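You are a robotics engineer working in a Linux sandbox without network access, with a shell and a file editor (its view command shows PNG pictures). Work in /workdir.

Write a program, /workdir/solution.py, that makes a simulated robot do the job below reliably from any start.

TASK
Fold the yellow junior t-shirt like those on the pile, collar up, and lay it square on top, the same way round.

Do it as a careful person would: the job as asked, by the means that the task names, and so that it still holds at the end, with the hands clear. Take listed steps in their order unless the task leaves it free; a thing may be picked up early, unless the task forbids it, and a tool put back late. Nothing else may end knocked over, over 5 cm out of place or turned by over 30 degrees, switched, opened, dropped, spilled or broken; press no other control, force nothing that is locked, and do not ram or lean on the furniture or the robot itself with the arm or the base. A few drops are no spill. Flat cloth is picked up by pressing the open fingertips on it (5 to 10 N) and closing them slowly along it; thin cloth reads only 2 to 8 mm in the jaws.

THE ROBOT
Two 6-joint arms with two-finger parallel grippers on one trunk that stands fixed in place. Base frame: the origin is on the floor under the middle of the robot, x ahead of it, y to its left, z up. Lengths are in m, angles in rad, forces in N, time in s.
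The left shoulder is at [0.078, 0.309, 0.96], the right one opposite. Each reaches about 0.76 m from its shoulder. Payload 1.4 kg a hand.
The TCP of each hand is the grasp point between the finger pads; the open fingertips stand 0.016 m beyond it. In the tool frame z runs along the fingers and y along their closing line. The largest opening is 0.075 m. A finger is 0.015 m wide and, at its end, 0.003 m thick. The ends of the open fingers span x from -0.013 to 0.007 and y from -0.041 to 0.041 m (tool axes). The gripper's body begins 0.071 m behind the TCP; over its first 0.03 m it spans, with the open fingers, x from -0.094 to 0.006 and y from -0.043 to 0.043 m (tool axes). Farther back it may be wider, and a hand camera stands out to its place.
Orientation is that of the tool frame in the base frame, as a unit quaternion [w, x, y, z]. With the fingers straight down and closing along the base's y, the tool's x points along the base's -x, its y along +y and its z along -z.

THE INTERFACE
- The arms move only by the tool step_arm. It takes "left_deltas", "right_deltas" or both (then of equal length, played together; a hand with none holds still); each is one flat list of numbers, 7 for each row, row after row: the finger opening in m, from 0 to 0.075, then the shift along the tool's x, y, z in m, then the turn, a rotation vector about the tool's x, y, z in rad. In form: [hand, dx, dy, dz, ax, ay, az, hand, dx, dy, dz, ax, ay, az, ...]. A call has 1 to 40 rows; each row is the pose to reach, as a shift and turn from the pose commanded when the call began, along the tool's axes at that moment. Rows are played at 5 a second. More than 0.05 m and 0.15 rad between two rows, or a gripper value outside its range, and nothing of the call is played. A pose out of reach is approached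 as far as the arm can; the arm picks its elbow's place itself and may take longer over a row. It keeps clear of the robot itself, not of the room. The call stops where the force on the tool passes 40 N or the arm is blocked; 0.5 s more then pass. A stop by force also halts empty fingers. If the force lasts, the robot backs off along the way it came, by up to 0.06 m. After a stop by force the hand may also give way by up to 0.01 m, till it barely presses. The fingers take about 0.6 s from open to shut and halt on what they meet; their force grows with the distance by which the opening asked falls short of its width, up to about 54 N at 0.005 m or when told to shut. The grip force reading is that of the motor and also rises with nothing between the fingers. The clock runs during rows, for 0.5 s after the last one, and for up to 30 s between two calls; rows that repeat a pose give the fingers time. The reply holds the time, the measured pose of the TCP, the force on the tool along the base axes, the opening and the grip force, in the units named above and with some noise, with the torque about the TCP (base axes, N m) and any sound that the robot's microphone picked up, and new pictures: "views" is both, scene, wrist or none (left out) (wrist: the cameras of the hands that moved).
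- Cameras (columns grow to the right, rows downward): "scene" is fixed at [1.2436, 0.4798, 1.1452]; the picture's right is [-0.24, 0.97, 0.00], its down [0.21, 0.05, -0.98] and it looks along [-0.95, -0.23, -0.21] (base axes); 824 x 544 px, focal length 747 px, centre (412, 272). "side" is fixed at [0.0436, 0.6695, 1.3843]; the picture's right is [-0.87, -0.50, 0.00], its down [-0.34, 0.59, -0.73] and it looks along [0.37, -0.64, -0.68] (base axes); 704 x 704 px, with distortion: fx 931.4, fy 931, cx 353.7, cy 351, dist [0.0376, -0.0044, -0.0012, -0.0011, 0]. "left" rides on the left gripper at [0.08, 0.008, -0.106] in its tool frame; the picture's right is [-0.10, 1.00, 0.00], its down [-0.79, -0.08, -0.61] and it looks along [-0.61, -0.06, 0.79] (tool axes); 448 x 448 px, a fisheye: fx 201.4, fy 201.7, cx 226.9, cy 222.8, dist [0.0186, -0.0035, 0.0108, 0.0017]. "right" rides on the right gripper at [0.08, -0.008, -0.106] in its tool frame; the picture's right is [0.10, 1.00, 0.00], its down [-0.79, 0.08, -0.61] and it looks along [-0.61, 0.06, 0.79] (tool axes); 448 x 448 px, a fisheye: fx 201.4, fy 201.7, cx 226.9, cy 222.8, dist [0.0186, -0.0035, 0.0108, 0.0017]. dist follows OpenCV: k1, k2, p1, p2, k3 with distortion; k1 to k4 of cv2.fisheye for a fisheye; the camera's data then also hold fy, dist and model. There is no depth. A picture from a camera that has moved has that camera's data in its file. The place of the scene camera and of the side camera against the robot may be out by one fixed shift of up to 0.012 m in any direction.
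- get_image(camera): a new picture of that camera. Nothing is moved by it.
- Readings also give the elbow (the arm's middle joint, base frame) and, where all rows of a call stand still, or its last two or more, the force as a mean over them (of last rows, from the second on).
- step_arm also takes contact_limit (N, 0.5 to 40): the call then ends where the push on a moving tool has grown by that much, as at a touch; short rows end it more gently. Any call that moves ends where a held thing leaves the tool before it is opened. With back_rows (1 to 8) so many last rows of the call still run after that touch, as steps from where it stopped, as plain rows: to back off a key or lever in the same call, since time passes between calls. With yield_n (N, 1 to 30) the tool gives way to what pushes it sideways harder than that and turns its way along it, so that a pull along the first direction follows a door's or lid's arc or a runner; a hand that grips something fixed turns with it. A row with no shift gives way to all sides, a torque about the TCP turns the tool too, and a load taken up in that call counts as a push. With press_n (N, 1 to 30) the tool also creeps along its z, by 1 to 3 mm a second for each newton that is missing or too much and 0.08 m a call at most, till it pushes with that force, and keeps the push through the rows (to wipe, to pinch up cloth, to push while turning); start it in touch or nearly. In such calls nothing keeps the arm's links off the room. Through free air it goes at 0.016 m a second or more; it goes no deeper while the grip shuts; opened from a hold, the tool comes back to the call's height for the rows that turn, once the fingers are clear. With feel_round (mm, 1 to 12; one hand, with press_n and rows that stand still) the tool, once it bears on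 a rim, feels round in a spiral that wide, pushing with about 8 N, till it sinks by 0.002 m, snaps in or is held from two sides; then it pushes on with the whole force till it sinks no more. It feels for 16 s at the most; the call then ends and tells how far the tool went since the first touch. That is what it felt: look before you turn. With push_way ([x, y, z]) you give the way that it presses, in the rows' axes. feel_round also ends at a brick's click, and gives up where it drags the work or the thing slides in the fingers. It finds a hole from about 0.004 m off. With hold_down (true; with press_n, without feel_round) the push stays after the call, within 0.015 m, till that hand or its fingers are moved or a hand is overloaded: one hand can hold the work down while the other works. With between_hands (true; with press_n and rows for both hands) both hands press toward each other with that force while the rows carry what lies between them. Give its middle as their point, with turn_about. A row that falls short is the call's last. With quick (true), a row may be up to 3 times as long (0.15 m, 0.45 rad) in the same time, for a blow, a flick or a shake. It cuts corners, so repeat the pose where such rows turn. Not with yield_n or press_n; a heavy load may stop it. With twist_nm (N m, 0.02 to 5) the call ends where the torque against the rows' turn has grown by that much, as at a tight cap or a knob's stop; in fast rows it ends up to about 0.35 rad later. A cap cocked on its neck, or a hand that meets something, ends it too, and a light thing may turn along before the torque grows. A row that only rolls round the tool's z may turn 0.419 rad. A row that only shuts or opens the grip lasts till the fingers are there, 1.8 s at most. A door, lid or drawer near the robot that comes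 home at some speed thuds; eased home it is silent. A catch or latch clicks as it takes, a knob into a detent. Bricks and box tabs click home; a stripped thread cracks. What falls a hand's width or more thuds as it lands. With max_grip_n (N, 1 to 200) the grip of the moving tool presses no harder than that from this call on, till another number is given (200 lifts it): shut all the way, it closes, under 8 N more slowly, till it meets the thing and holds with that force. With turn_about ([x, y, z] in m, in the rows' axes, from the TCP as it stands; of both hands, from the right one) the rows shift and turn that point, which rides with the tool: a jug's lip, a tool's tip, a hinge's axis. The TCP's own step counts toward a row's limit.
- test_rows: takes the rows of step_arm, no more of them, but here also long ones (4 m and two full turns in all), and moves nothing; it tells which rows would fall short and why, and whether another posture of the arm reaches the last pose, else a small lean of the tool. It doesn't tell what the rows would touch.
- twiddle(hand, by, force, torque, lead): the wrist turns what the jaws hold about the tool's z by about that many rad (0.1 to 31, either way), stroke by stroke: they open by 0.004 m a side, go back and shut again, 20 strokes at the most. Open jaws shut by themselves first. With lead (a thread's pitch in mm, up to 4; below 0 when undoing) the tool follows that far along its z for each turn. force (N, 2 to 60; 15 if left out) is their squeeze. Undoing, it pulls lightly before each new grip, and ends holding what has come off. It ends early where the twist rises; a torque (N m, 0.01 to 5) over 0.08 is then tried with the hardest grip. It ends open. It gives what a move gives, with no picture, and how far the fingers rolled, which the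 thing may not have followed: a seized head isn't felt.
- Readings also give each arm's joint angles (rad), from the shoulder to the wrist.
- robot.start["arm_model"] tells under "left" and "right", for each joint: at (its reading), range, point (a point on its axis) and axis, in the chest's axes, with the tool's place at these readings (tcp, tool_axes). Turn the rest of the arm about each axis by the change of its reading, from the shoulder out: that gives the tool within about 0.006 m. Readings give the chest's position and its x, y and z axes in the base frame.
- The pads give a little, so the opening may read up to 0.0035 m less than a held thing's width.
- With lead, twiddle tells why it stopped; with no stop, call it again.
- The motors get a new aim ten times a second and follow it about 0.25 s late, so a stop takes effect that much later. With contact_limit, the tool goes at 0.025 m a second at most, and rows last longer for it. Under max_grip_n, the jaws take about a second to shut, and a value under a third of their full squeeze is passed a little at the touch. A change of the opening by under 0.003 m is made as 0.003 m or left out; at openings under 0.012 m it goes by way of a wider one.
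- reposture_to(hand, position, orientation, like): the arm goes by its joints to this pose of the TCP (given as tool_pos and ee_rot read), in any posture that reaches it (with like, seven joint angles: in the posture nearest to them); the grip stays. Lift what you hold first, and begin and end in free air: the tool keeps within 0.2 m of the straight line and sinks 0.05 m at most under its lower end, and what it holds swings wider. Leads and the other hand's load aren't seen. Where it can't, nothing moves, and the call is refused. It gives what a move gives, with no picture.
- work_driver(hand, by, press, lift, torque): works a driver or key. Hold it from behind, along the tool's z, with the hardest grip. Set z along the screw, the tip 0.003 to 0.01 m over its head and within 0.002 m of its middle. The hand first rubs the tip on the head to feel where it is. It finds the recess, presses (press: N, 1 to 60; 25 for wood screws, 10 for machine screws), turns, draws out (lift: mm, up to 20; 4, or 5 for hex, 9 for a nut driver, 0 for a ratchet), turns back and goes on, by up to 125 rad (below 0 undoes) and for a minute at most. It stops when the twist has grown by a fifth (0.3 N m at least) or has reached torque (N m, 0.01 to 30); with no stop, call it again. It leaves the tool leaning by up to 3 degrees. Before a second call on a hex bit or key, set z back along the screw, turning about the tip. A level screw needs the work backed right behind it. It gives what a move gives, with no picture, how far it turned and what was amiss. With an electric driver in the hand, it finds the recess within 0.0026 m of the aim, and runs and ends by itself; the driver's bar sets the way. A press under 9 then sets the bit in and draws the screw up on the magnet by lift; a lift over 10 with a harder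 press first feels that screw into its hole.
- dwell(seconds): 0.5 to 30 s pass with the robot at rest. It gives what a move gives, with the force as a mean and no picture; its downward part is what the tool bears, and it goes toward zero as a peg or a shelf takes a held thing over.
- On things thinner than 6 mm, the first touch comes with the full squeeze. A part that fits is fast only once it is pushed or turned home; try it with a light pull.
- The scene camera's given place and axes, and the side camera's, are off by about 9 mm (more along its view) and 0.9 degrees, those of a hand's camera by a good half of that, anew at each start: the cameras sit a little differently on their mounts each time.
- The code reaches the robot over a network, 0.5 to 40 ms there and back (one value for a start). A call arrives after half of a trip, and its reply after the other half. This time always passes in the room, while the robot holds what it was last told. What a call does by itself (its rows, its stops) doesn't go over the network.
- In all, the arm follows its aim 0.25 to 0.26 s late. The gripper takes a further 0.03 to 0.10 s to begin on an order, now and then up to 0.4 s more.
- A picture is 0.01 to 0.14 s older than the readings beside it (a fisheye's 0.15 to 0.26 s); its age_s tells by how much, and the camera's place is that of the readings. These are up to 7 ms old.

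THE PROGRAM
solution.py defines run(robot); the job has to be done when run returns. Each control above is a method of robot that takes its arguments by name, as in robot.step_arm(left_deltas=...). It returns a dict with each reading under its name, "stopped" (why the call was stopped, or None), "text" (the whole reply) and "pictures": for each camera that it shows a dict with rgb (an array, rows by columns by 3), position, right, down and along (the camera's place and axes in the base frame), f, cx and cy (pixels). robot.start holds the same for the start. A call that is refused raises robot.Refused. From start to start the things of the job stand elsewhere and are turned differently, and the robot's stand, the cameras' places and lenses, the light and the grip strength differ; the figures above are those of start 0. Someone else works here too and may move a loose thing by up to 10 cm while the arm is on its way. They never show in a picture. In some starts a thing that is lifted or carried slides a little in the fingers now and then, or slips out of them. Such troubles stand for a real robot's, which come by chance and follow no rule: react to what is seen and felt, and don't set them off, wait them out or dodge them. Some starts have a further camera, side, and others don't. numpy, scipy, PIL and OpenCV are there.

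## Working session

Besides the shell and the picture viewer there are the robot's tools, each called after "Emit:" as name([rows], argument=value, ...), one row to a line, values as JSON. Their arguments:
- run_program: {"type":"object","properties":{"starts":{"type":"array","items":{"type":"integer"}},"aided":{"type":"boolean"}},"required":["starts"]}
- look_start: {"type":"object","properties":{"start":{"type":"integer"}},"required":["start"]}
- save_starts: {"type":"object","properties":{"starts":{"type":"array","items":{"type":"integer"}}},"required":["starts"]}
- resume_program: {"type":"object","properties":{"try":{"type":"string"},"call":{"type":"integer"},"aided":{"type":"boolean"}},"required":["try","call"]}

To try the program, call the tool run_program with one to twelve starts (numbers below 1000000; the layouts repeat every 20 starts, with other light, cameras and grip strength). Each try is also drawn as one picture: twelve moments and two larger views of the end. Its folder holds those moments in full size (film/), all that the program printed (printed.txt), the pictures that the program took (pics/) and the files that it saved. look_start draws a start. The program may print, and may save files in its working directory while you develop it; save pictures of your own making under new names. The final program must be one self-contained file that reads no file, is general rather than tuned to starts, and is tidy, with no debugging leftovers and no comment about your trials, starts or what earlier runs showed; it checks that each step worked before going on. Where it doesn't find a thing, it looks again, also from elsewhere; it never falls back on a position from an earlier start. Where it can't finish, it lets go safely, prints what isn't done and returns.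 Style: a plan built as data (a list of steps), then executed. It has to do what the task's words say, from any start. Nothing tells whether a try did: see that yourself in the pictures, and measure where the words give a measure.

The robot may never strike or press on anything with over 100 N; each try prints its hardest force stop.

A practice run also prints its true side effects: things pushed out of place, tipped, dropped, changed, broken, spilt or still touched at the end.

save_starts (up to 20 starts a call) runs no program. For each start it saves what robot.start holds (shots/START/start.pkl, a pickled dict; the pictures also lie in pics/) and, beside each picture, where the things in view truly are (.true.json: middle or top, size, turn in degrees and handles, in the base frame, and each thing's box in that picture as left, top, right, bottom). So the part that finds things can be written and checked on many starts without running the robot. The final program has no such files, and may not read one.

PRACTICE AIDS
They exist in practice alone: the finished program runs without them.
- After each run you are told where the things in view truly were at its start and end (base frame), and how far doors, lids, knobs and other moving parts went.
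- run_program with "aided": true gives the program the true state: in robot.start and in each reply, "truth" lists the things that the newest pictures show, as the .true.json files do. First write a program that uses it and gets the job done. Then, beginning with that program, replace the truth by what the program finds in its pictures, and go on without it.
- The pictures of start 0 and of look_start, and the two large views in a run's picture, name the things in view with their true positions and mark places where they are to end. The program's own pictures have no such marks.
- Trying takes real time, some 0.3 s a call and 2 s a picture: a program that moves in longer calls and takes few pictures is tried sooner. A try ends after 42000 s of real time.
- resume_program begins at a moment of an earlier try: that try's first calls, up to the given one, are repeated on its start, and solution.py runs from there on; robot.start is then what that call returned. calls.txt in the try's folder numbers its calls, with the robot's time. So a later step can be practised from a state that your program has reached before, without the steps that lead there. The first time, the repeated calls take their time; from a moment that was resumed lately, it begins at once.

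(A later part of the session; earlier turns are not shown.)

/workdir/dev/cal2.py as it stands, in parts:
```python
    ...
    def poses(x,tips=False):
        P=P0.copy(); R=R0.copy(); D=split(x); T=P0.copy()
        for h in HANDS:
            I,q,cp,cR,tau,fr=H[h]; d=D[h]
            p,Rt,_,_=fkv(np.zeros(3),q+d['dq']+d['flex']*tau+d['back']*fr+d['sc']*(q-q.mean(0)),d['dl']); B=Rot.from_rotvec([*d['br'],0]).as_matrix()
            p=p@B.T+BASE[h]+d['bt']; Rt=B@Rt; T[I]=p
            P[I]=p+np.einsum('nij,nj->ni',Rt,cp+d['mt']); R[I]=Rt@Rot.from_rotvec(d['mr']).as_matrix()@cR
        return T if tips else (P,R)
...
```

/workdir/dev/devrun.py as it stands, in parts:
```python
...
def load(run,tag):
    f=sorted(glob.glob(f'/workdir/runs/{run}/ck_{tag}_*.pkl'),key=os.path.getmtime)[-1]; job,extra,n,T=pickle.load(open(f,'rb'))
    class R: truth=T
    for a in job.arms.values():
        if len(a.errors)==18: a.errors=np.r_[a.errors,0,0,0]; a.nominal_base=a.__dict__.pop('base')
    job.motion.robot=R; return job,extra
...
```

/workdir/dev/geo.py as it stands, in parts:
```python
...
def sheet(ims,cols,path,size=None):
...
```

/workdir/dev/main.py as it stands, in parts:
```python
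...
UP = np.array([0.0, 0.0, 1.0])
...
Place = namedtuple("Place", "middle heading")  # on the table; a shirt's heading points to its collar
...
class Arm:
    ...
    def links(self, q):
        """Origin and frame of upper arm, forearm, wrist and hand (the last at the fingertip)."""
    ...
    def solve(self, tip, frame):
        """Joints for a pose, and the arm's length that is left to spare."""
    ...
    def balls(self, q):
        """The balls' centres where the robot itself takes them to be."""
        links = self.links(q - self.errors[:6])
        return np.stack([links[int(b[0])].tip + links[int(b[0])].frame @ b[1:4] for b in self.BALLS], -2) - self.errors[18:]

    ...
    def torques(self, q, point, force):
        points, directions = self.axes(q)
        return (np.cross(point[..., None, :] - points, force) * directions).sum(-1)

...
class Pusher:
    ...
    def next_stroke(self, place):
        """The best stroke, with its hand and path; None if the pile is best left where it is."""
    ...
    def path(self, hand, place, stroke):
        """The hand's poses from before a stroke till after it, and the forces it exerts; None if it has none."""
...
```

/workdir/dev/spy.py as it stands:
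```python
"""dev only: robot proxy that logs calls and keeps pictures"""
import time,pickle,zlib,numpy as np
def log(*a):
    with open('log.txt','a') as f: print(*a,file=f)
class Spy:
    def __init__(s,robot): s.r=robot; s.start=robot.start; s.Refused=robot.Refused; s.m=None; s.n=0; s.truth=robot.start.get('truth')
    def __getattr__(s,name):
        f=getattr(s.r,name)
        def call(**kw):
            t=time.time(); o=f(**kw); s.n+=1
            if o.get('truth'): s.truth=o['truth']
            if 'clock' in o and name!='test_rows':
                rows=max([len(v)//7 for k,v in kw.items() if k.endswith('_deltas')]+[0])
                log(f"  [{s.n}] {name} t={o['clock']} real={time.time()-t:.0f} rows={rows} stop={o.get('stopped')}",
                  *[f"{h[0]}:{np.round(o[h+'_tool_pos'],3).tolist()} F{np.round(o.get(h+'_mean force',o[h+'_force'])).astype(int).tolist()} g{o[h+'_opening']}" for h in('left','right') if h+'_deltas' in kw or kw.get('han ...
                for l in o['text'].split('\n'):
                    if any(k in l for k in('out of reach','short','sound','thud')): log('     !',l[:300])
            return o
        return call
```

Emit:
run_program(starts=[123,127,130,134,136,139,138,121,122,131], aided=true)

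```text
start 123: the program ran to its end; ended at 524 s after 177 calls; force stops 0; side effects: none; picture: runs/075_start123/film.png
truly, at the start (base frame, m): yellow junior t-shirt middle [0.59, -0.16, 0.77], its own corners (two of the hem, then the upper outer ends) [[0.555, -0.171, 0.742], [0.601, -0.181, 0.742], [0.648, -0.231, 0.741], [0.563, -0.068, 0.741]], the middle of its top edge [0.648, -0.13, 0.741], 21% lying open; folded yellow t-shirt middle [0.514, -0.533, 0.792], turned -102.0 degrees; folded yellow t-shirt middle [0.512, -0.54, 0.771], turned -101.0 degrees; folded yellow t-shirt middle [0.517, -0.545, 0.75], turned -103.0 degrees
truly, at the end (base frame, m): yellow junior t-shirt middle [0.515, -0.532, 0.815], its own corners (two of the hem, then the upper outer ends) [[0.611, -0.534, 0.804], [0.563, -0.538, 0.804], [0.553, -0.554, 0.803], [0.526, -0.567, 0.826]], the middle of its top edge [0.63, -0.559, 0.804], 30% lying open; folded yellow t-shirt middle [0.521, -0.535, 0.792], turned -105.0 degrees; folded yellow t-shirt middle [0.525, -0.547, 0.771], turned -102.0 degrees; folded yellow t-shirt middle [0.523, -0.546, 0.75], turned -102.0 degrees
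Could not fold the shirt in half: the shirt does not lie flat
The shirt lies folded on the pile.

start 127: the program ran to its end; ended at 335 s after 121 calls; force stops 3, the hardest at 57 N; side effects: junior pile was pushed out of place; picture: runs/075_start127/film.png
truly, at the start (base frame, m): yellow junior t-shirt middle [0.558, 0.028, 0.77], its own corners (two of the hem, then the upper outer ends) [[0.527, 0.009, 0.742], [0.574, 0.01, 0.742], [0.632, -0.026, 0.741], [0.509, 0.11, 0.741]], the middle of its top edge [0.606, 0.072, 0.741], 20% lying open; folded yellow t-shirt middle [0.557, -0.33, 0.792], turned -103.0 degrees; folded yellow t-shirt middle [0.555, -0.336, 0.771], turned -102.0 degrees; folded yellow t-shirt middle [0.559, -0.341, 0.75], turned -105.0 degrees
truly, at the end (base frame, m): yellow junior t-shirt middle [0.456, -0.339, 0.817], its own corners (two of the hem, then the upper outer ends) [[0.513, -0.279, 0.81], [0.502, -0.346, 0.81], [0.465, -0.357, 0.807], [0.494, -0.353, 0.819]], the middle of its top edge [0.579, -0.31, 0.8], 33% lying open; folded yellow t-shirt middle [0.462, -0.337, 0.792], turned -76.0 degrees; folded yellow t-shirt middle [0.493, -0.329, 0.771], turned -72.0 degrees; folded yellow t-shirt middle [0.499, -0.324, 0.75], turned -71.0 degrees
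Could not slide the pile back to its place: a move ended early (stopped in row 11 (right hand): the force on the tool passed its limit at 57 N (the readings are from after the stop); the commanded pose is now the measured one)
Could not slide the pile back to its place: a move ended early (stopped in row 11 (right hand): the force on the tool passed its limit at 54 N (the readings are from after the stop); the commanded pose is now the measured one)
Could not slide the pile back to its place: a move ended early (stopped in row 11 (right hand): the force on the tool passed its limit at 57 N (the readings are from after the stop); the commanded pose is now the measured one)
Not done: slide the pile back to its place

start 130: the program ran to its end; ended at 274 s after 88 calls; force stops 0; side effects: none; picture: runs/075_start130/film.png
truly, at the start (base frame, m): yellow junior t-shirt middle [0.37, -0.038, 0.77], its own corners (two of the hem, then the upper outer ends) [[0.334, -0.039, 0.742], [0.374, -0.062, 0.742], [0.405, -0.123, 0.741], [0.371, 0.057, 0.741]], the middle of its top edge [0.434, -0.027, 0.741], 20% lying open; folded yellow t-shirt middle [0.43, -0.311, 0.792], turned -92.0 degrees; folded yellow t-shirt middle [0.429, -0.311, 0.771], turned -91.0 degrees; folded yellow t-shirt middle [0.434, -0.319, 0.75], turned -93.0 degrees
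truly, at the end (base frame, m): yellow junior t-shirt middle [0.437, -0.3, 0.818], its own corners (two of the hem, then the upper outer ends) [[0.517, -0.26, 0.808], [0.487, -0.284, 0.804], [0.457, -0.299, 0.81], [0.459, -0.335, 0.82]], the middle of its top edge [0.554, -0.309, 0.804], 30% lying open; folded yellow t-shirt middle [0.444, -0.302, 0.792], turned -97.0 degrees; folded yellow t-shirt middle [0.459, -0.312, 0.771], turned -92.0 degrees; folded yellow t-shirt middle [0.459, -0.311, 0.75], turned -92.0 degrees
The shirt lies folded on the pile.

start 134: the program ran to its end; ended at 364 s after 119 calls; force stops 0; side effects: none; picture: runs/075_start134/film.png
truly, at the start (base frame, m): yellow junior t-shirt middle [0.286, -0.206, 0.77], its own corners (two of the hem, then the upper outer ends) [[0.251, -0.215, 0.742], [0.297, -0.229, 0.742], [0.34, -0.281, 0.741], [0.265, -0.113, 0.741]], the middle of its top edge [0.346, -0.18, 0.741], 21% lying open; folded yellow t-shirt middle [0.291, -0.421, 0.792], turned -77.0 degrees; folded yellow t-shirt middle [0.29, -0.417, 0.771], turned -76.0 degrees; folded yellow t-shirt middle [0.298, -0.42, 0.75], turned -79.0 degrees
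truly, at the end (base frame, m): yellow junior t-shirt middle [0.272, -0.422, 0.817], its own corners (two of the hem, then the upper outer ends) [[0.342, -0.373, 0.806], [0.34, -0.427, 0.806], [0.284, -0.424, 0.815], [0.314, -0.448, 0.823]], the middle of its top edge [0.391, -0.408, 0.803], 29% lying open; folded yellow t-shirt middle [0.278, -0.424, 0.792], turned -80.0 degrees; folded yellow t-shirt middle [0.299, -0.418, 0.771], turned -79.0 degrees; folded yellow t-shirt middle [0.298, -0.418, 0.75], turned -81.0 degrees
The shirt lies folded on the pile.

start 136: the program ran to its end; ended at 313 s after 101 calls; force stops 0; side effects: none; picture: runs/075_start136/film.png
truly, at the start (base frame, m): yellow junior t-shirt middle [0.409, -0.032, 0.77], its own corners (two of the hem, then the upper outer ends) [[0.375, -0.045, 0.742], [0.421, -0.053, 0.742], [0.47, -0.1, 0.741], [0.378, 0.058, 0.741]], the middle of its top edge [0.466, 0.0, 0.741], 21% lying open; folded yellow t-shirt middle [0.485, -0.338, 0.792], turned -94.0 degrees; folded yellow t-shirt middle [0.484, -0.34, 0.771], turned -92.0 degrees; folded yellow t-shirt middle [0.49, -0.347, 0.75], turned -95.0 degrees
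truly, at the end (base frame, m): yellow junior t-shirt middle [0.486, -0.34, 0.815], its own corners (two of the hem, then the upper outer ends) [[0.581, -0.324, 0.806], [0.534, -0.387, 0.807], [0.494, -0.356, 0.803], [0.535, -0.384, 0.819]], the middle of its top edge [0.608, -0.357, 0.803], 31% lying open; folded yellow t-shirt middle [0.489, -0.338, 0.792], turned -98.0 degrees; folded yellow t-shirt middle [0.506, -0.349, 0.771], turned -91.0 degrees; folded yellow t-shirt middle [0.507, -0.348, 0.75], turned -90.0 degrees
The shirt lies folded on the pile.

start 139: the program ran to its end; ended at 356 s after 106 calls; force stops 0; side effects: none; picture: runs/075_start139/film.png
truly, at the start (base frame, m): yellow junior t-shirt middle [0.517, -0.099, 0.77], its own corners (two of the hem, then the upper outer ends) [[0.482, -0.091, 0.742], [0.516, -0.123, 0.742], [0.53, -0.19, 0.741], [0.541, -0.007, 0.741]], the middle of its top edge [0.582, -0.103, 0.741], 21% lying open; folded yellow t-shirt middle [0.451, -0.468, 0.792], turned -118.0 degrees; folded yellow t-shirt middle [0.447, -0.463, 0.771], turned -116.0 degrees; folded yellow t-shirt middle [0.45, -0.472, 0.75], turned -119.0 degrees
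truly, at the end (base frame, m): yellow junior t-shirt middle [0.438, -0.454, 0.818], its own corners (two of the hem, then the upper outer ends) [[0.507, -0.452, 0.814], [0.495, -0.51, 0.804], [0.44, -0.483, 0.803], [0.5, -0.453, 0.813]], the middle of its top edge [0.533, -0.52, 0.804], 29% lying open; folded yellow t-shirt middle [0.441, -0.459, 0.792], turned -118.0 degrees; folded yellow t-shirt middle [0.458, -0.475, 0.771], turned -109.0 degrees; folded yellow t-shirt middle [0.462, -0.477, 0.75], turned -108.0 degrees
The shirt lies folded on the pile.

start 138: the program ran to its end; ended at 266 s after 82 calls; force stops 0; side effects: none; picture: runs/075_start138/film.png
truly, at the start (base frame, m): yellow junior t-shirt middle [0.371, 0.094, 0.77], its own corners (two of the hem, then the upper outer ends) [[0.343, 0.07, 0.742], [0.39, 0.079, 0.742], [0.452, 0.052, 0.741], [0.31, 0.168, 0.741]], the middle of its top edge [0.412, 0.145, 0.741], 21% lying open; folded yellow t-shirt middle [0.639, -0.129, 0.792], turned -19.0 degrees; folded yellow t-shirt middle [0.642, -0.133, 0.771], turned -18.0 degrees
truly, at the end (base frame, m): yellow junior t-shirt middle [0.648, -0.13, 0.816], its own corners (two of the hem, then the upper outer ends) [[0.635, -0.045, 0.81], [0.678, -0.089, 0.806], [0.637, -0.115, 0.803], [0.686, -0.084, 0.811]], the middle of its top edge [0.685, -0.021, 0.804], 32% lying open; folded yellow t-shirt middle [0.646, -0.125, 0.792], turned -19.0 degrees; folded yellow t-shirt middle [0.649, -0.129, 0.771], turned -18.0 degrees; folded yellow t-shirt middle [0.656, -0.126, 0.75], turned -20.0 degrees
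The shirt lies folded on the pile.

start 121: the program ran to its end; ended at 372 s after 120 calls; force stops 2, the hardest at 40 N; side effects: none; picture: runs/075_start121/film.png
truly, at the start (base frame, m): yellow junior t-shirt middle [0.387, -0.19, 0.77], its own corners (two of the hem, then the upper outer ends) [[0.351, -0.183, 0.742], [0.386, -0.215, 0.742], [0.403, -0.28, 0.741], [0.408, -0.097, 0.741]], the middle of its top edge [0.452, -0.192, 0.741], 21% lying open; folded yellow t-shirt middle [0.47, -0.466, 0.792], turned -83.0 degrees; folded yellow t-shirt middle [0.471, -0.461, 0.771], turned -82.0 degrees; folded yellow t-shirt middle [0.478, -0.468, 0.75], turned -85.0 degrees
truly, at the end (base frame, m): yellow junior t-shirt middle [0.449, -0.47, 0.817], its own corners (two of the hem, then the upper outer ends) [[0.517, -0.436, 0.808], [0.502, -0.478, 0.807], [0.47, -0.471, 0.803], [0.503, -0.489, 0.817]], the middle of its top edge [0.575, -0.463, 0.803], 31% lying open; folded yellow t-shirt middle [0.455, -0.472, 0.792], turned -84.0 degrees; folded yellow t-shirt middle [0.462, -0.472, 0.771], turned -84.0 degrees; folded yellow t-shirt middle [0.463, -0.474, 0.75], turned -87.0 degrees; junior price sign middle [0.85, -0.62, 0.805], turned -90.0 degrees
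Could not slide the pile back to its place: a move ended early (stopped in row 11 (right hand): the force on the tool passed its limit at 40 N (the readings are from after the stop); the commanded pose is now the measured one)
Could not slide the pile back to its place: a move ended early (stopped in row 11 (right hand): the force on the tool passed its limit at 40 N (the readings are from after the stop); the commanded pose is now the measured one)
The shirt lies folded on the pile.

start 122: the program ran to its end; ended at 318 s after 104 calls; force stops 0; side effects: none; picture: runs/075_start122/film.png
truly, at the start (base frame, m): yellow junior t-shirt middle [0.389, 0.029, 0.77], its own corners (two of the hem, then the upper outer ends) [[0.353, 0.024, 0.742], [0.397, 0.006, 0.742], [0.436, -0.049, 0.741], [0.376, 0.124, 0.741]], the middle of its top edge [0.451, 0.051, 0.741], 20% lying open; folded yellow t-shirt middle [0.436, -0.319, 0.792], turned -114.0 degrees; folded yellow t-shirt middle [0.433, -0.317, 0.771], turned -113.0 degrees; folded yellow t-shirt middle [0.436, -0.323, 0.75], turned -115.0 degrees
truly, at the end (base frame, m): yellow junior t-shirt middle [0.43, -0.324, 0.816], its own corners (two of the hem, then the upper outer ends) [[0.523, -0.304, 0.804], [0.49, -0.379, 0.804], [0.446, -0.343, 0.803], [0.45, -0.363, 0.816]], the middle of its top edge [0.545, -0.354, 0.804], 30% lying open; folded yellow t-shirt middle [0.436, -0.327, 0.792], turned -109.0 degrees; folded yellow t-shirt middle [0.441, -0.335, 0.771], turned -108.0 degrees; folded yellow t-shirt middle [0.446, -0.338, 0.75], turned -107.0 degrees
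The shirt lies folded on the pile.

start 131: the program ran to its end; ended at 419 s after 148 calls; force stops 2, the hardest at 46 N; side effects: junior pile was pushed out of place; picture: runs/075_start131/film.png
truly, at the start (base frame, m): yellow junior t-shirt middle [0.518, -0.159, 0.77], its own corners (two of the hem, then the upper outer ends) [[0.483, -0.168, 0.742], [0.528, -0.18, 0.742], [0.573, -0.231, 0.741], [0.493, -0.066, 0.741]], the middle of its top edge [0.577, -0.13, 0.741], 21% lying open; folded yellow t-shirt middle [0.543, -0.444, 0.792], turned -59.0 degrees; folded yellow t-shirt middle [0.541, -0.449, 0.771], turned -58.0 degrees
truly, at the end (base frame, m): yellow junior t-shirt middle [0.435, -0.351, 0.817], its own corners (two of the hem, then the upper outer ends) [[0.442, -0.292, 0.808], [0.48, -0.286, 0.806], [0.438, -0.336, 0.803], [0.489, -0.322, 0.825]], the middle of its top edge [0.469, -0.232, 0.803], 30% lying open; folded yellow t-shirt middle [0.435, -0.347, 0.792], turned -14.0 degrees; folded yellow t-shirt middle [0.464, -0.331, 0.771], turned -9.0 degrees; folded yellow t-shirt middle [0.46, -0.335, 0.75], turned -9.0 degrees
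Could not slide the pile back to its place: a move ended early (stopped in row 8 (right hand): the force on the tool passed its limit at 46 N (the readings are from after the stop); the commanded pose is now the measured one)
Could not slide the pile back to its place: a move ended early (out of reach)
Could not slide the pile back to its place: a move ended early (stopped in row 7 (right hand): the force on the tool passed its limit at 43 N (the readings are from after the stop); the commanded pose is now the measured one)
Not done: slide the pile back to its place
```

```bash
cd /workdir
python3 dev/strokes.py 75 -; rm -f v/s.png; python3 dev/laid.py l 380 75
```

```text
121 out r f1 s-0.043 d0.095 r 0.49 a 114 lev -2 end 4 | bottom 0.097  43 plan  38 slip [-2  1  1] [ 0 -6  0]
121 out r f0 s-0.054 d0.029 r 0.35 a  64 lev 0 end 8 | bottom 0.030  14 plan  15 slip [5 0 2] [ 4 -3  3]
121 out l f2 s-0.036 d0.051 r 0.62 a  75 lev -4 end 5 | bottom 0.043  21 plan  17 slip [-1 -1  0] [ 5 -9  0]
121 back r f2 s+0.048 d0.051 r 0.46 a 112 lev -0 end 6 | bottom 0.058 -25 plan -23 slip [ 0  2 -1] [-5  8  0]
121 back r f3 s+0.050 d0.095 r 0.31 a  41 lev 1 end 3 | bottom 0.076 -45 plan -44 slip [ 4  0 -2] [ 7 -7 -3]
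  = 121 {'out': 4, 'back': 3} top/bottom [-8.  3.  2.] -> [-8.  2.  3.] top moved 0.016 -1
122 out r f1 s-0.064 d0.062 r 0.42 a  84 lev -1 end 8 | bottom 0.068  33 plan  37 slip [0 1 0] [-4  7  0]
122 out r f3 s-0.064 d0.029 r 0.34 a 105 lev 0 end 5 | bottom 0.029  16 plan  17 slip [ 2  1 -1] [-8  5 -1]
122 out r f1 s-0.064 d0.040 r 0.49 a 119 lev -3 end 4 | bottom 0.050  25 plan  24 slip [-1  0 -1] [-5 -3 -1]
122 back r f3 s+0.064 d0.073 r 0.37 a  68 lev 5 end 6 | bottom 0.071 -49 plan -44 slip [ 3  0 -1] [ 1 -5 -1]
  = 122 {'out': 3, 'back': 2} top/bottom [-2.  4.  1.] -> [-13.   8.  -2.] top moved 0.008 5
123 out r f1 s+0.007 d0.095 r 0.54 a 115 lev -2 end 6 | bottom 0.103 -10 plan  -6 slip [0 0 1] [-7 -3  1]
123 out r f1 s-0.021 d0.095 r 0.54 a 109 lev -1 end 4 | bottom 0.112  28 plan  19 slip [-1  1  0] [-7  5  0]
123 out r f1 s+0.050 d0.018 r 0.48 a 127 lev -2 end 6 | bottom 0.014 -11 plan  -8 slip [ 2  0 -1] [ 8 -3 -1]
123 out r f1 s-0.021 d0.073 r 0.52 a 112 lev -2 end 5 | bottom 0.093  16 plan  15 slip [-2  0  0] [-8  3  0]
123 out r f1 s-0.028 d0.095 r 0.51 a 116 lev -3 end 6 | bottom 0.094  34 plan  25 slip [ 0 -1  0] [ 5 -7  0]
123 back r f3 s+0.036 d0.095 r 0.44 a  62 lev 4 end 5 | bottom 0.078 -46 plan -32 slip [-1 -1  0] [4 1 0]
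123 back r f0 s-0.048 d0.029 r 0.38 a  13 lev 4 end 4 | bottom 0.032  11 plan  13 slip [ 7 -3  2] [4 6 2]
  = 123 {'out': 8, 'back': 5} top/bottom [-6. 11.  1.] -> [-4. 10. -3.] top moved 0.007 -3
127 out r f3 s+0.014 d0.095 r 0.54 a 110 lev 0 end 4 | bottom 0.078 -14 plan -13 slip [ 4 -2 -2] [12  4 -2]
127 out r f3 s-0.050 d0.040 r 0.47 a 118 lev 1 end 5 | bottom 0.043  21 plan  19 slip [0 1 1] [-7 -5  1]
127 out r f1 s-0.021 d0.095 r 0.53 a 111 lev 4 end 6 | bottom 0.107  16 plan  19 slip [ 0  0 -1] [-10   2  -1]
127 out r f1 s-0.021 d0.095 r 0.52 a 114 lev 2 end 5 | bottom 0.091  14 plan  19 slip [-1  1  0] [ 7 -3  1]
127 back r f3 s+0.036 d0.084 r 0.37 a  66 lev 5 end 6 | bottom 0.097 -29 plan -28 slip [ 2  1 -2] [ 2 -5 -1]
  = 127 {'out': 6, 'back': 1} top/bottom [-5. 10.  2.] -> [-39.  -0.  -5.] top moved 0.095 27
130 out r f0 s-0.054 d0.029 r 0.29 a  45 lev 0 end 9 | bottom 0.025  12 plan  15 slip [6 2 2] [8 0 2]
130 back r f3 s+0.064 d0.073 r 0.39 a  72 lev 4 end 5 | bottom 0.071 -46 plan -44 slip [ 6  1 -3] [ 4 -4 -3]
  = 130 {'out': 2, 'back': 1} top/bottom [-4.  8.  1.] -> [-15.   8.  -5.] top moved 0.017 -5
131 out r f3 s+0.064 d0.073 r 0.50 a  57 lev 1 end 4 | bottom 0.074 -39 plan -44 slip [ 7  0 -6] [ 4 -3 -6]
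131 out r f1 s-0.014 d0.095 r 0.59 a 114 lev 5 end 5 | bottom 0.107  15 plan  13 slip [-3  0  0] [-11   2   0]
131 out r f1 s+0.057 d0.040 r 0.51 a 121 lev 2 end 6 | bottom 0.037 -26 plan -21 slip [4 0 0] [ 3 -5 -1]
131 out r f3 s-0.036 d0.084 r 0.49 a 123 lev -0 end 6 | bottom 0.074  27 plan  28 slip [-4 -1  0] [-4 -4  0]
131 out r f1 s-0.021 d0.095 r 0.54 a 115 lev 5 end 3 | bottom 0.101  24 plan  19 slip [-4 -2  0] [-9  2 -1]
131 out r f1 s-0.036 d0.095 r 0.54 a 125 lev 2 end 3 | bottom 0.083  34 plan  32 slip [1 0 0] [ 6 -7  0]
131 out r f0 s-0.054 d0.062 r 0.41 a  86 lev 4 end 6 | bottom 0.060  26 plan  31 slip [10 -3  5] [5 6 5]
  = 131 {'out': 9, 'back': 0} top/bottom [-2.  8.  2.] -> [-16.  23.  -5.] top moved 0.145 45
134 out r f3 s+0.014 d0.095 r 0.24 a  73 lev -0 end 8 | bottom 0.112 -12 plan -13 slip [ 5  4 -1] [11 -5  0]
134 out r f1 s+0.014 d0.095 r 0.40 a 144 lev -4 end 5 | bottom 0.073 -16 plan -13 slip [ 0  2 -1] [ 4 -1 -1]
134 out r f1 s+0.007 d0.095 r 0.34 a 120 lev -4 end 5 | bottom 0.090  -9 plan  -6 slip [ 1 -1 -1] [-5 -3  0]
134 out r f1 s-0.057 d0.084 r 0.36 a  95 lev -5 end 6 | bottom 0.085  39 plan  45 slip [-1  1  0] [-2  8  0]
134 out r f3 s-0.021 d0.095 r 0.28 a  99 lev -3 end 9 | bottom 0.097  23 plan  19 slip [-2  1 -1] [-9  7 -1]
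134 back r f2 s+0.030 d0.062 r 0.40 a 139 lev 2 end 6 | bottom 0.058 -25 plan -17 slip [0 1 1] [ 3 11  1]
  = 134 {'out': 7, 'back': 2} top/bottom [-7.  0.  2.] -> [-21.  -3.   1.] top moved 0.013 -3
136 out r f1 s-0.064 d0.040 r 0.51 a 102 lev -2 end 2 | bottom 0.052  25 plan  24 slip [-4  1 -2] [-6  2  0]
136 out r f1 s-0.050 d0.073 r 0.51 a 117 lev -3 end 4 | bottom 0.078  35 plan  34 slip [-2 -2 -1] [-5 -6 -1]
136 back r f3 s+0.057 d0.062 r 0.41 a  67 lev 1 end 6 | bottom 0.065 -42 plan -33 slip [1 0 0] [ 2 -5  0]
136 back r f0 s+0.000 d0.018 r 0.32 a   8 lev 5 end 4 | bottom 0.015   0 plan   0 slip [ 5 -1 -1] [ 7  0 -1]
  = 136 {'out': 2, 'back': 3} top/bottom [-6.  9.  1.] -> [-18.  10.  -8.] top moved 0.004 -4
  = 138 {'out': 1, 'back': 1} top/bottom [-4.  9.  2.] -> [-2. 10.  1.] top moved 0.008 0
139 out r f1 s-0.043 d0.084 r 0.47 a  97 lev 3 end 4 | bottom 0.093  35 plan  34 slip [-3 -1 -2] [-5  6 -1]
139 out r f1 s-0.064 d0.062 r 0.49 a 110 lev 1 end 2 | bottom 0.060  37 plan  37 slip [-2  0 -1] [ 2 -7 -1]
139 back r f3 s+0.021 d0.095 r 0.35 a  67 lev 7 end 5 | bottom 0.094 -25 plan -19 slip [1 0 0] [ 0 -4  0]
  = 139 {'out': 3, 'back': 3} top/bottom [-1.  4.  1.] -> [-26.  11. -10.] top moved 0.013 0
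075_start121 mid [-6, 1, 16] size None yaw None corners [[114, 89, 23], [-94, 99, 37], [-105, -95, -1], [93, -91, 11]] top 0.847
075_start122 mid [-7, 0, 14] size None yaw None corners [[107, 96, 18], [-96, 95, 30], [-104, -87, 21], [93, -104, 7]] top 0.853
075_start123 mid [-7, 1, 13] size None yaw None corners [[109, 92, 13], [-97, 99, 21], [-95, -108, 6], [97, -84, 9]] top 0.838
075_start127 mid [-6, 0, 15] size None yaw None corners [[105, 96, 13], [-96, 94, 41], [-100, -111, -8], [81, -107, -4]] top 0.854
075_start130 mid [-8, 2, 16] size None yaw None corners [[105, 98, 14], [-91, 94, 32], [-92, -91, 1], [99, -92, 16]] top 0.853
075_start131 mid [-4, -1, 15] size None yaw None corners [[109, 86, 7], [-108, 94, 25], [-105, -77, 28], [92, -100, 6]] top 0.84
075_start134 mid [-5, 3, 15] size None yaw None corners [[111, 93, 4], [-95, 94, 31], [-103, -71, 41], [92, -98, 9]] top 0.859
075_start136 mid [-4, -2, 13] size None yaw None corners [[104, 98, 9], [-99, 90, 30], [-99, -112, 5], [120, -54, 16]] top 0.845
075_start138 mid [-5, -3, 14] size None yaw None corners [[112, 98, 9], [-90, 99, 25], [-93, -118, -4], [91, -108, 4]] top 0.844
075_start139 mid [-5, 1, 17] size None yaw None corners [[103, 94, 25], [-91, 86, 14], [-103, -85, 18], [93, -88, 21]] top 0.856
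```

View /workdir/v/s.png

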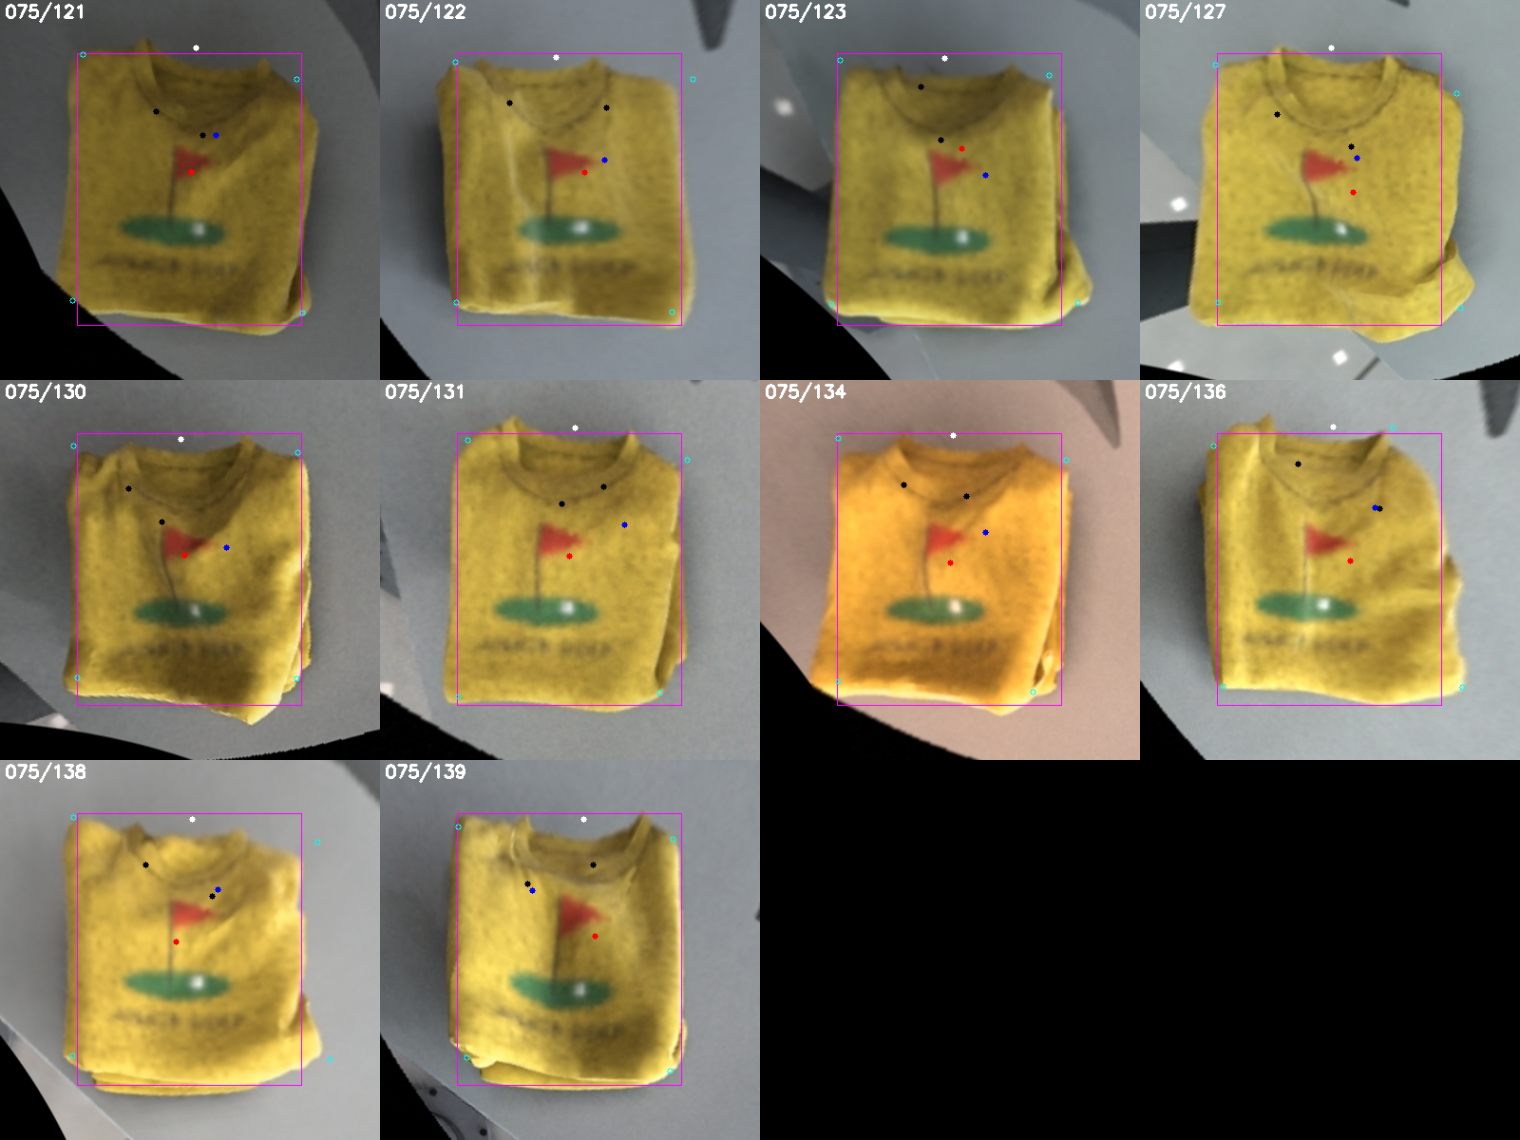

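```bash
cd /workdir && for s in 127 131 121; do echo == $s; grep -n -B4 -A0 "SETBACK" runs/075_start$s/log.txt | cut -c1-210 | head -11; done; grep -h "truth" runs/075_start{130,134,136,139}/log.txt | sed 's/.*pile//' 
```

```text
== 127
177-  [109] step_arm t=317.2 real=4 rows=16 stop=None l:[0.374, 0.422, 0.976] F[3, 1, 1] g0.0151 r:[0.453, -0.406, 0.924] F[2, -1, -1] g0.0153
178-  pile (0.465 -0.336 14) true (0.462 -0.337 14) (0.493 -0.329 18) (0.499 -0.324 19)
179-  [110] step_arm t=319.1 real=2 rows=6 stop=None l:[0.374, 0.422, 0.976] F[2, 1, 1] g0.0151 r:[0.313, -0.348, 0.898] F[2, -1, 1] g0.002
180-  [111] step_arm t=322.1 real=2 rows=11 stop=stopped in row 11 (right hand): the force on the tool passed its limit at 57 N (the readings are from after the stop); the commanded pose is now the measured one
181:>> SETBACK Setback('a move ended early (stopped in row 11 (right hand): the force on the tool passed its limit at 57 N (the readings are from after the stop); the commanded pose is now the measured one)')
182-  [113] step_arm t=324.1 real=2 rows=7 stop=None l:[0.372, 0.422, 0.994] F[-4, -2, -3] g0.0151 r:[0.314, -0.344, 0.907] F[-2, 1, -3] g0.002
183->> return_pile
184-  [114] step_arm t=324.8 real=1 rows=1 stop=None l:[0.373, 0.422, 0.977] F[4, 1, 2] g0.0151 r:[0.313, -0.346, 0.9] F[-2, 2, -2] g0.002
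185-  [115] step_arm t=327.6 real=2 rows=11 stop=stopped in row 11 (right hand): the force on the tool passed its limit at 54 N (the readings are from after the stop); the commanded pose is now the measured one
186:>> SETBACK Setback('a move ended early (stopped in row 11 (right hand): the force on the tool passed its limit at 54 N (the readings are from after the stop); the commanded pose is now the measured one)')
187-  [117] step_arm t=329.6 real=2 rows=7 stop=None l:[0.373, 0.422, 0.997] F[1, 1, 0] g0.0151 r:[0.313, -0.347, 0.907] F[-2, 2, -2] g0.002
== 131
204-    level 0.0059
205-  [126] step_arm t=396.8 real=1 rows=22 stop=None r:[0.318, -0.244, 0.76] F[-9, 2, 8] g0.0016
206-     ! right hand out of reach, approached as far as the arm can: row 1 (row 1: the arm would meet the robot's body; short by 0.009 m and 0.017 rad)
207-  [127] step_arm t=398.9 real=2 rows=23 stop=stopped in row 8 (right hand): the force on the tool passed its limit at 46 N (the readings are from after the stop); the commanded pose is now the measured one 
208:>> SETBACK Setback('a move ended early (stopped in row 8 (right hand): the force on the tool passed its limit at 46 N (the readings are from after the stop); the commanded pose is now the measured one)')
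--
219-     ! right hand out of reach, approached as far as the arm can: row 1 (row 1: the arm would meet the robot's body; short by 0.004 m and 0.0 rad)
220-  [136] step_arm t=408.3 real=1 rows=5 stop=None r:[0.308, -0.244, 0.762] F[-1, 1, 2] g0.0018
221-     ! right hand out of reach, approached as far as the arm can: row 2 (row 2: the arm would meet the robot's body; short by 0.006 m and 0.017 rad)
222-  [137] reposture_to t=409.0 real=1 rows=0 stop=None r:[0.308, -0.244, 0.762] F[0, 1, 0] g0.0018
223:>> SETBACK Setback('a move ended early (out of reach)')
== 121
162-  [102] step_arm t=332.9 real=3 rows=6 stop=None l:[0.342, 0.411, 0.977] F[2, 1, 1] g0.0166 r:[0.453, -0.352, 0.928] F[5, 0, 1] g0.0146
163-  pile (0.406 -0.363 57) true (0.407 -0.367 59) (0.410 -0.370 58) (0.414 -0.371 54)
164-  [103] step_arm t=335.1 real=2 rows=7 stop=None l:[0.342, 0.411, 0.977] F[3, 1, -1] g0.0166 r:[0.315, -0.25, 0.895] F[2, 2, -1] g0.0013
165-  [104] step_arm t=337.9 real=3 rows=11 stop=stopped in row 11 (right hand): the force on the tool passed its limit at 40 N (the readings are from after the stop); the commanded pose is now the measured one
166:>> SETBACK Setback('a move ended early (stopped in row 11 (right hand): the force on the tool passed its limit at 40 N (the readings are from after the stop); the commanded pose is now the measured one)')
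167-  [106] step_arm t=339.9 real=2 rows=7 stop=None l:[0.341, 0.411, 0.989] F[0, 0, -1] g0.0166 r:[0.314, -0.252, 0.899] F[0, 0, -3] g0.0013
168->> return_pile
169-  [107] step_arm t=340.7 real=1 rows=1 stop=None l:[0.341, 0.411, 0.979] F[-3, -2, -1] g0.0166 r:[0.314, -0.254, 0.895] F[-2, -2, 0] g0.0013
170-  [108] step_arm t=343.6 real=2 rows=11 stop=stopped in row 11 (right hand): the force on the tool passed its limit at 40 N (the readings are from after the stop); the commanded pose is now the measured one
171:>> SETBACK Setback('a move ended early (stopped in row 11 (right hand): the force on the tool passed its limit at 40 N (the readings are from after the stop); the commanded pose is now the measured one)')
 (0.429 -0.314 -2) (0.430 -0.311 -2) (0.429 -0.311 -1) (0.434 -0.319 -3)
 (0.429 -0.314 -2) 
 (0.428 -0.232 46) (0.432 -0.231 46) (0.428 -0.236 47) (0.432 -0.239 44)
 (0.412 -0.238 42) (0.414 -0.238 42) (0.427 -0.236 47) (0.431 -0.239 44)
 (0.412 -0.238 42) (0.414 -0.238 42) (0.427 -0.236 47) (0.431 -0.239 44)
 (0.290 -0.424 13) (0.291 -0.421 13) (0.290 -0.417 14) (0.298 -0.420 11)
 (0.290 -0.424 13) 
 (0.399 -0.314 74) (0.402 -0.315 74) (0.401 -0.307 71) (0.400 -0.308 69)
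 (0.386 -0.323 69) (0.387 -0.325 70) (0.400 -0.308 71) (0.399 -0.309 69)
 (0.386 -0.323 69) (0.387 -0.325 70) (0.400 -0.308 71) (0.399 -0.309 69)
 (0.487 -0.339 -4) (0.485 -0.338 -4) (0.484 -0.340 -2) (0.490 -0.347 -5)
 (0.487 -0.339 -4) 
 (0.430 -0.229 54) (0.431 -0.234 55) (0.426 -0.235 55) (0.430 -0.231 55)
 (0.409 -0.239 47) (0.409 -0.242 48) (0.424 -0.235 55) (0.429 -0.232 54)
 (0.409 -0.239 47) (0.409 -0.242 48) (0.424 -0.235 55) (0.429 -0.232 54)
 (0.452 -0.467 -28) (0.451 -0.468 -28) (0.447 -0.463 -26) (0.450 -0.472 -29)
 (0.452 -0.467 -28) 
 (0.432 -0.240 45) (0.433 -0.245 46) (0.429 -0.248 47) (0.433 -0.244 47)
 (0.409 -0.252 36) (0.408 -0.255 37) (0.428 -0.249 46) (0.431 -0.246 46)
 (0.409 -0.252 36) (0.408 -0.255 37) (0.428 -0.249 46) (0.431 -0.246 46)
```

```bash
cd /workdir && rm -f v/s.png; python3 - <<'E'
import sys,glob; sys.path.insert(0,'dev')
from geo import *
ims=[]
for s in (127,131,121):
    fs=[f for f in sorted(glob.glob(f'runs/075_start{s}/pics/*scene.png'))]
    im=np.array(Image.open(fs[-2 if s==121 else -3]).convert('RGB')); ims.append(im)
sheet(ims,3,'v/s.png',620)
E
```

```text
(no output)
```

View /workdir/v/s.png

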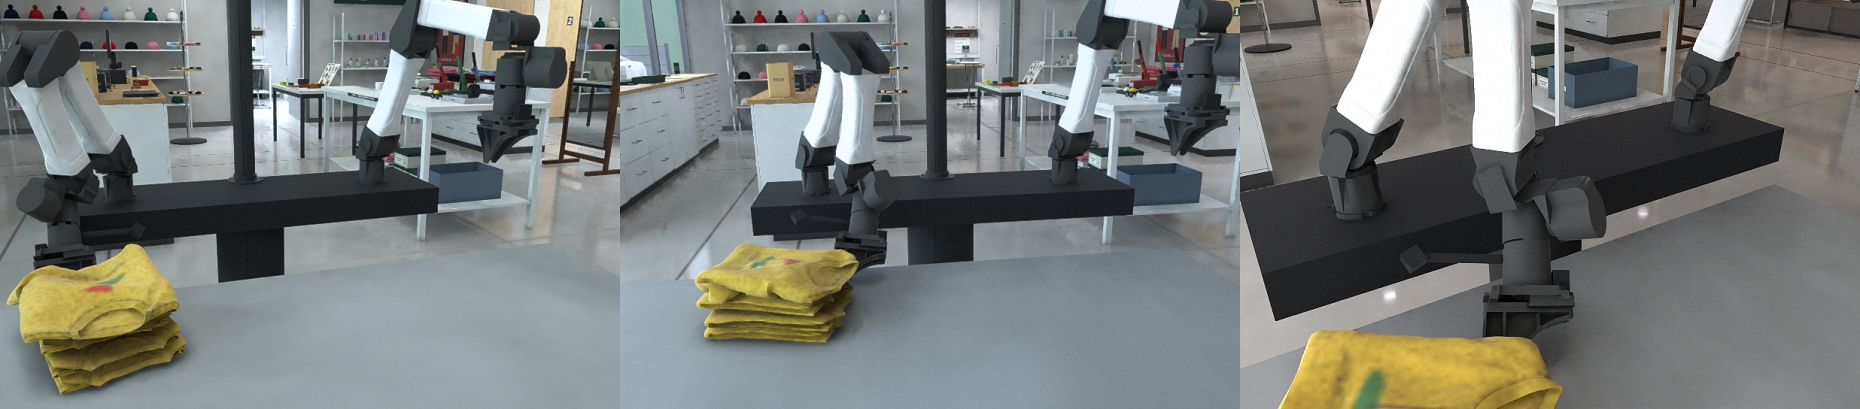

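```bash
cd /workdir && grep -h "force on the tool" runs/075_start1{27,21,31}/log.txt | grep "^  \[" | sed 's/stop=.*measured one//' ; cat > /tmp/t.py <<'E'
import sys; sys.path.insert(0,'/workdir/dev')
from devrun import *
for run,p in [('075_start127',(.465,-.336,14)),('075_start121',(.406,-.363,57))]:
    job,_=load(run,'laid'); pu=job.way_back; pile=Place(np.array([*p[:2],0]),rad(p[2]))
    hand,st,(poses,f)=pu.next_stroke(pile); arm=job.arms[hand]; q=arm.solve(*poses)[0]
    print(st,'tip',poses.tip[0],'wrist',poses.tip[0]-poses.frame[0]@arm.HAND,'hinge',arm.links(q[0])[2].tip,'q',q[0],'corners',(poses.tip[0]+arm.CORNERS@poses.frame[0].T).round(3).tolist())
    b=arm.balls(q[0]); print((b[:,0]-arm.BALLS[:,4]).round(3)[5:],(b[:,2]-arm.BALLS[:,4]).round(3)[5:])
    print('compliance z',(arm.torques(q[0],poses.tip[0],UP)**2/arm.STIFFNESS).sum())
E
python3 /tmp/t.py; grep -h "took" runs/075_start*/log.txt | tr -d '\n' | sed 's/took//g'; rm -f v/s.png; python3 dev/laid.py h 380 75
```

```text
  [111] step_arm t=322.1 real=2 rows=11  r:[0.321, -0.351, 0.755] F[-1, 0, 0] g0.002
  [115] step_arm t=327.6 real=2 rows=11  r:[0.32, -0.352, 0.755] F[-2, 0, 2] g0.0018
  [119] step_arm t=333.4 real=2 rows=11  r:[0.32, -0.351, 0.755] F[1, 1, -4] g0.002
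  [104] step_arm t=337.9 real=3 rows=11  r:[0.32, -0.246, 0.751] F[-1, 0, -2] g0.0013
  [108] step_arm t=343.6 real=2 rows=11  r:[0.32, -0.248, 0.751] F[0, 1, -1] g0.0013
  [127] step_arm t=398.9 real=2 rows=23  r:[0.334, -0.25, 0.763] F[-8, 3, 6] g0.0016
  [143] step_arm t=417.1 real=2 rows=23  r:[0.327, -0.246, 0.764] F[0, 2, 0] g0.0018
Stroke(face=np.int64(0), side=np.float64(0.02999999999999999), distance=np.float64(0.095)) tip [ 0.319 -0.351  0.741] wrist [ 0.205 -0.396  0.881] hinge [ 0.17  -0.373  0.943] q [-0.574  0.573  2.938 -0.958  0.372  1.105] corners [[0.231, -0.268, 0.849], [0.297, -0.391, 0.871], [0.196, -0.39, 0.789], [0.247, -0.44, 0.829]]
[0.145 0.134 0.179 0.225 0.205 0.263 0.217 0.249 0.222 0.274 0.311] [0.96  0.872 0.826 0.873 0.803 0.794 0.755 0.782 0.813 0.747 0.729]
compliance z 0.0023103092371785545
Stroke(face=np.int64(3), side=np.float64(0.049777777777777775), distance=np.float64(0.095)) tip [ 0.33  -0.253  0.741] wrist [ 0.241 -0.148  0.868] hinge [ 0.226 -0.16   0.939] q [ 0.7    0.581  2.614 -0.326 -0.727 -0.579] corners [[0.213, -0.278, 0.851], [0.233, -0.161, 0.776], [0.323, -0.191, 0.865], [0.3, -0.131, 0.814]]
[0.176 0.177 0.206 0.256 0.233 0.246 0.288 0.289 0.2   0.287 0.314] [0.965 0.876 0.821 0.85  0.8   0.753 0.793 0.778 0.821 0.749 0.733]
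compliance z 0.0026868639363692754
    [0.0034, 0.0034]    [0.0044, 0.0031]    [0.0029, 0.0023]    [0.006, 0.0062]    [0.0036, 0.0034]    [0.0042, 0.0028]    [0.0028, 0.0028]    [0.0068, 0.0068]    [0.0035, 0.0059]    [0.0031, 0.0022]    [0.0035, 0.004]    [0.0033, 0.0029]    [0.0022, 0.0026]    [0.0057, 0.0059]    [0.0042, 0.0027]    [0.0032, 0.0036]    [0.0022, 0.0022]    [0.006, 0.006]    [0.0036, 0.004]    [0.0046, 0.0031]    [0.0037, 0.0034]    [0.0061, 0.0058]    [0.0036, 0.0042]    [0.0031, 0.0026]    [0.0021, 0.0026]    [0.0055, 0.006]    [0.0035, 0.0049]    [0.0018, 0.0032]    [0.0028, 0.0024]    [0.0059, 0.0059]    [0.0036, 0.0037]    [0.0032, 0.0036]    [0.0028, 0.0025]    [0.0065, 0.0066]    [0.004, 0.0046]    [0.0037, 0.0046]    [0.0035, 0.0032]    [0.0065, 0.0071]    [0.004, 0.0036]    [0.0029, 0.0032]    [0.0029, 0.0029]    [0.0068, 0.0065]
```

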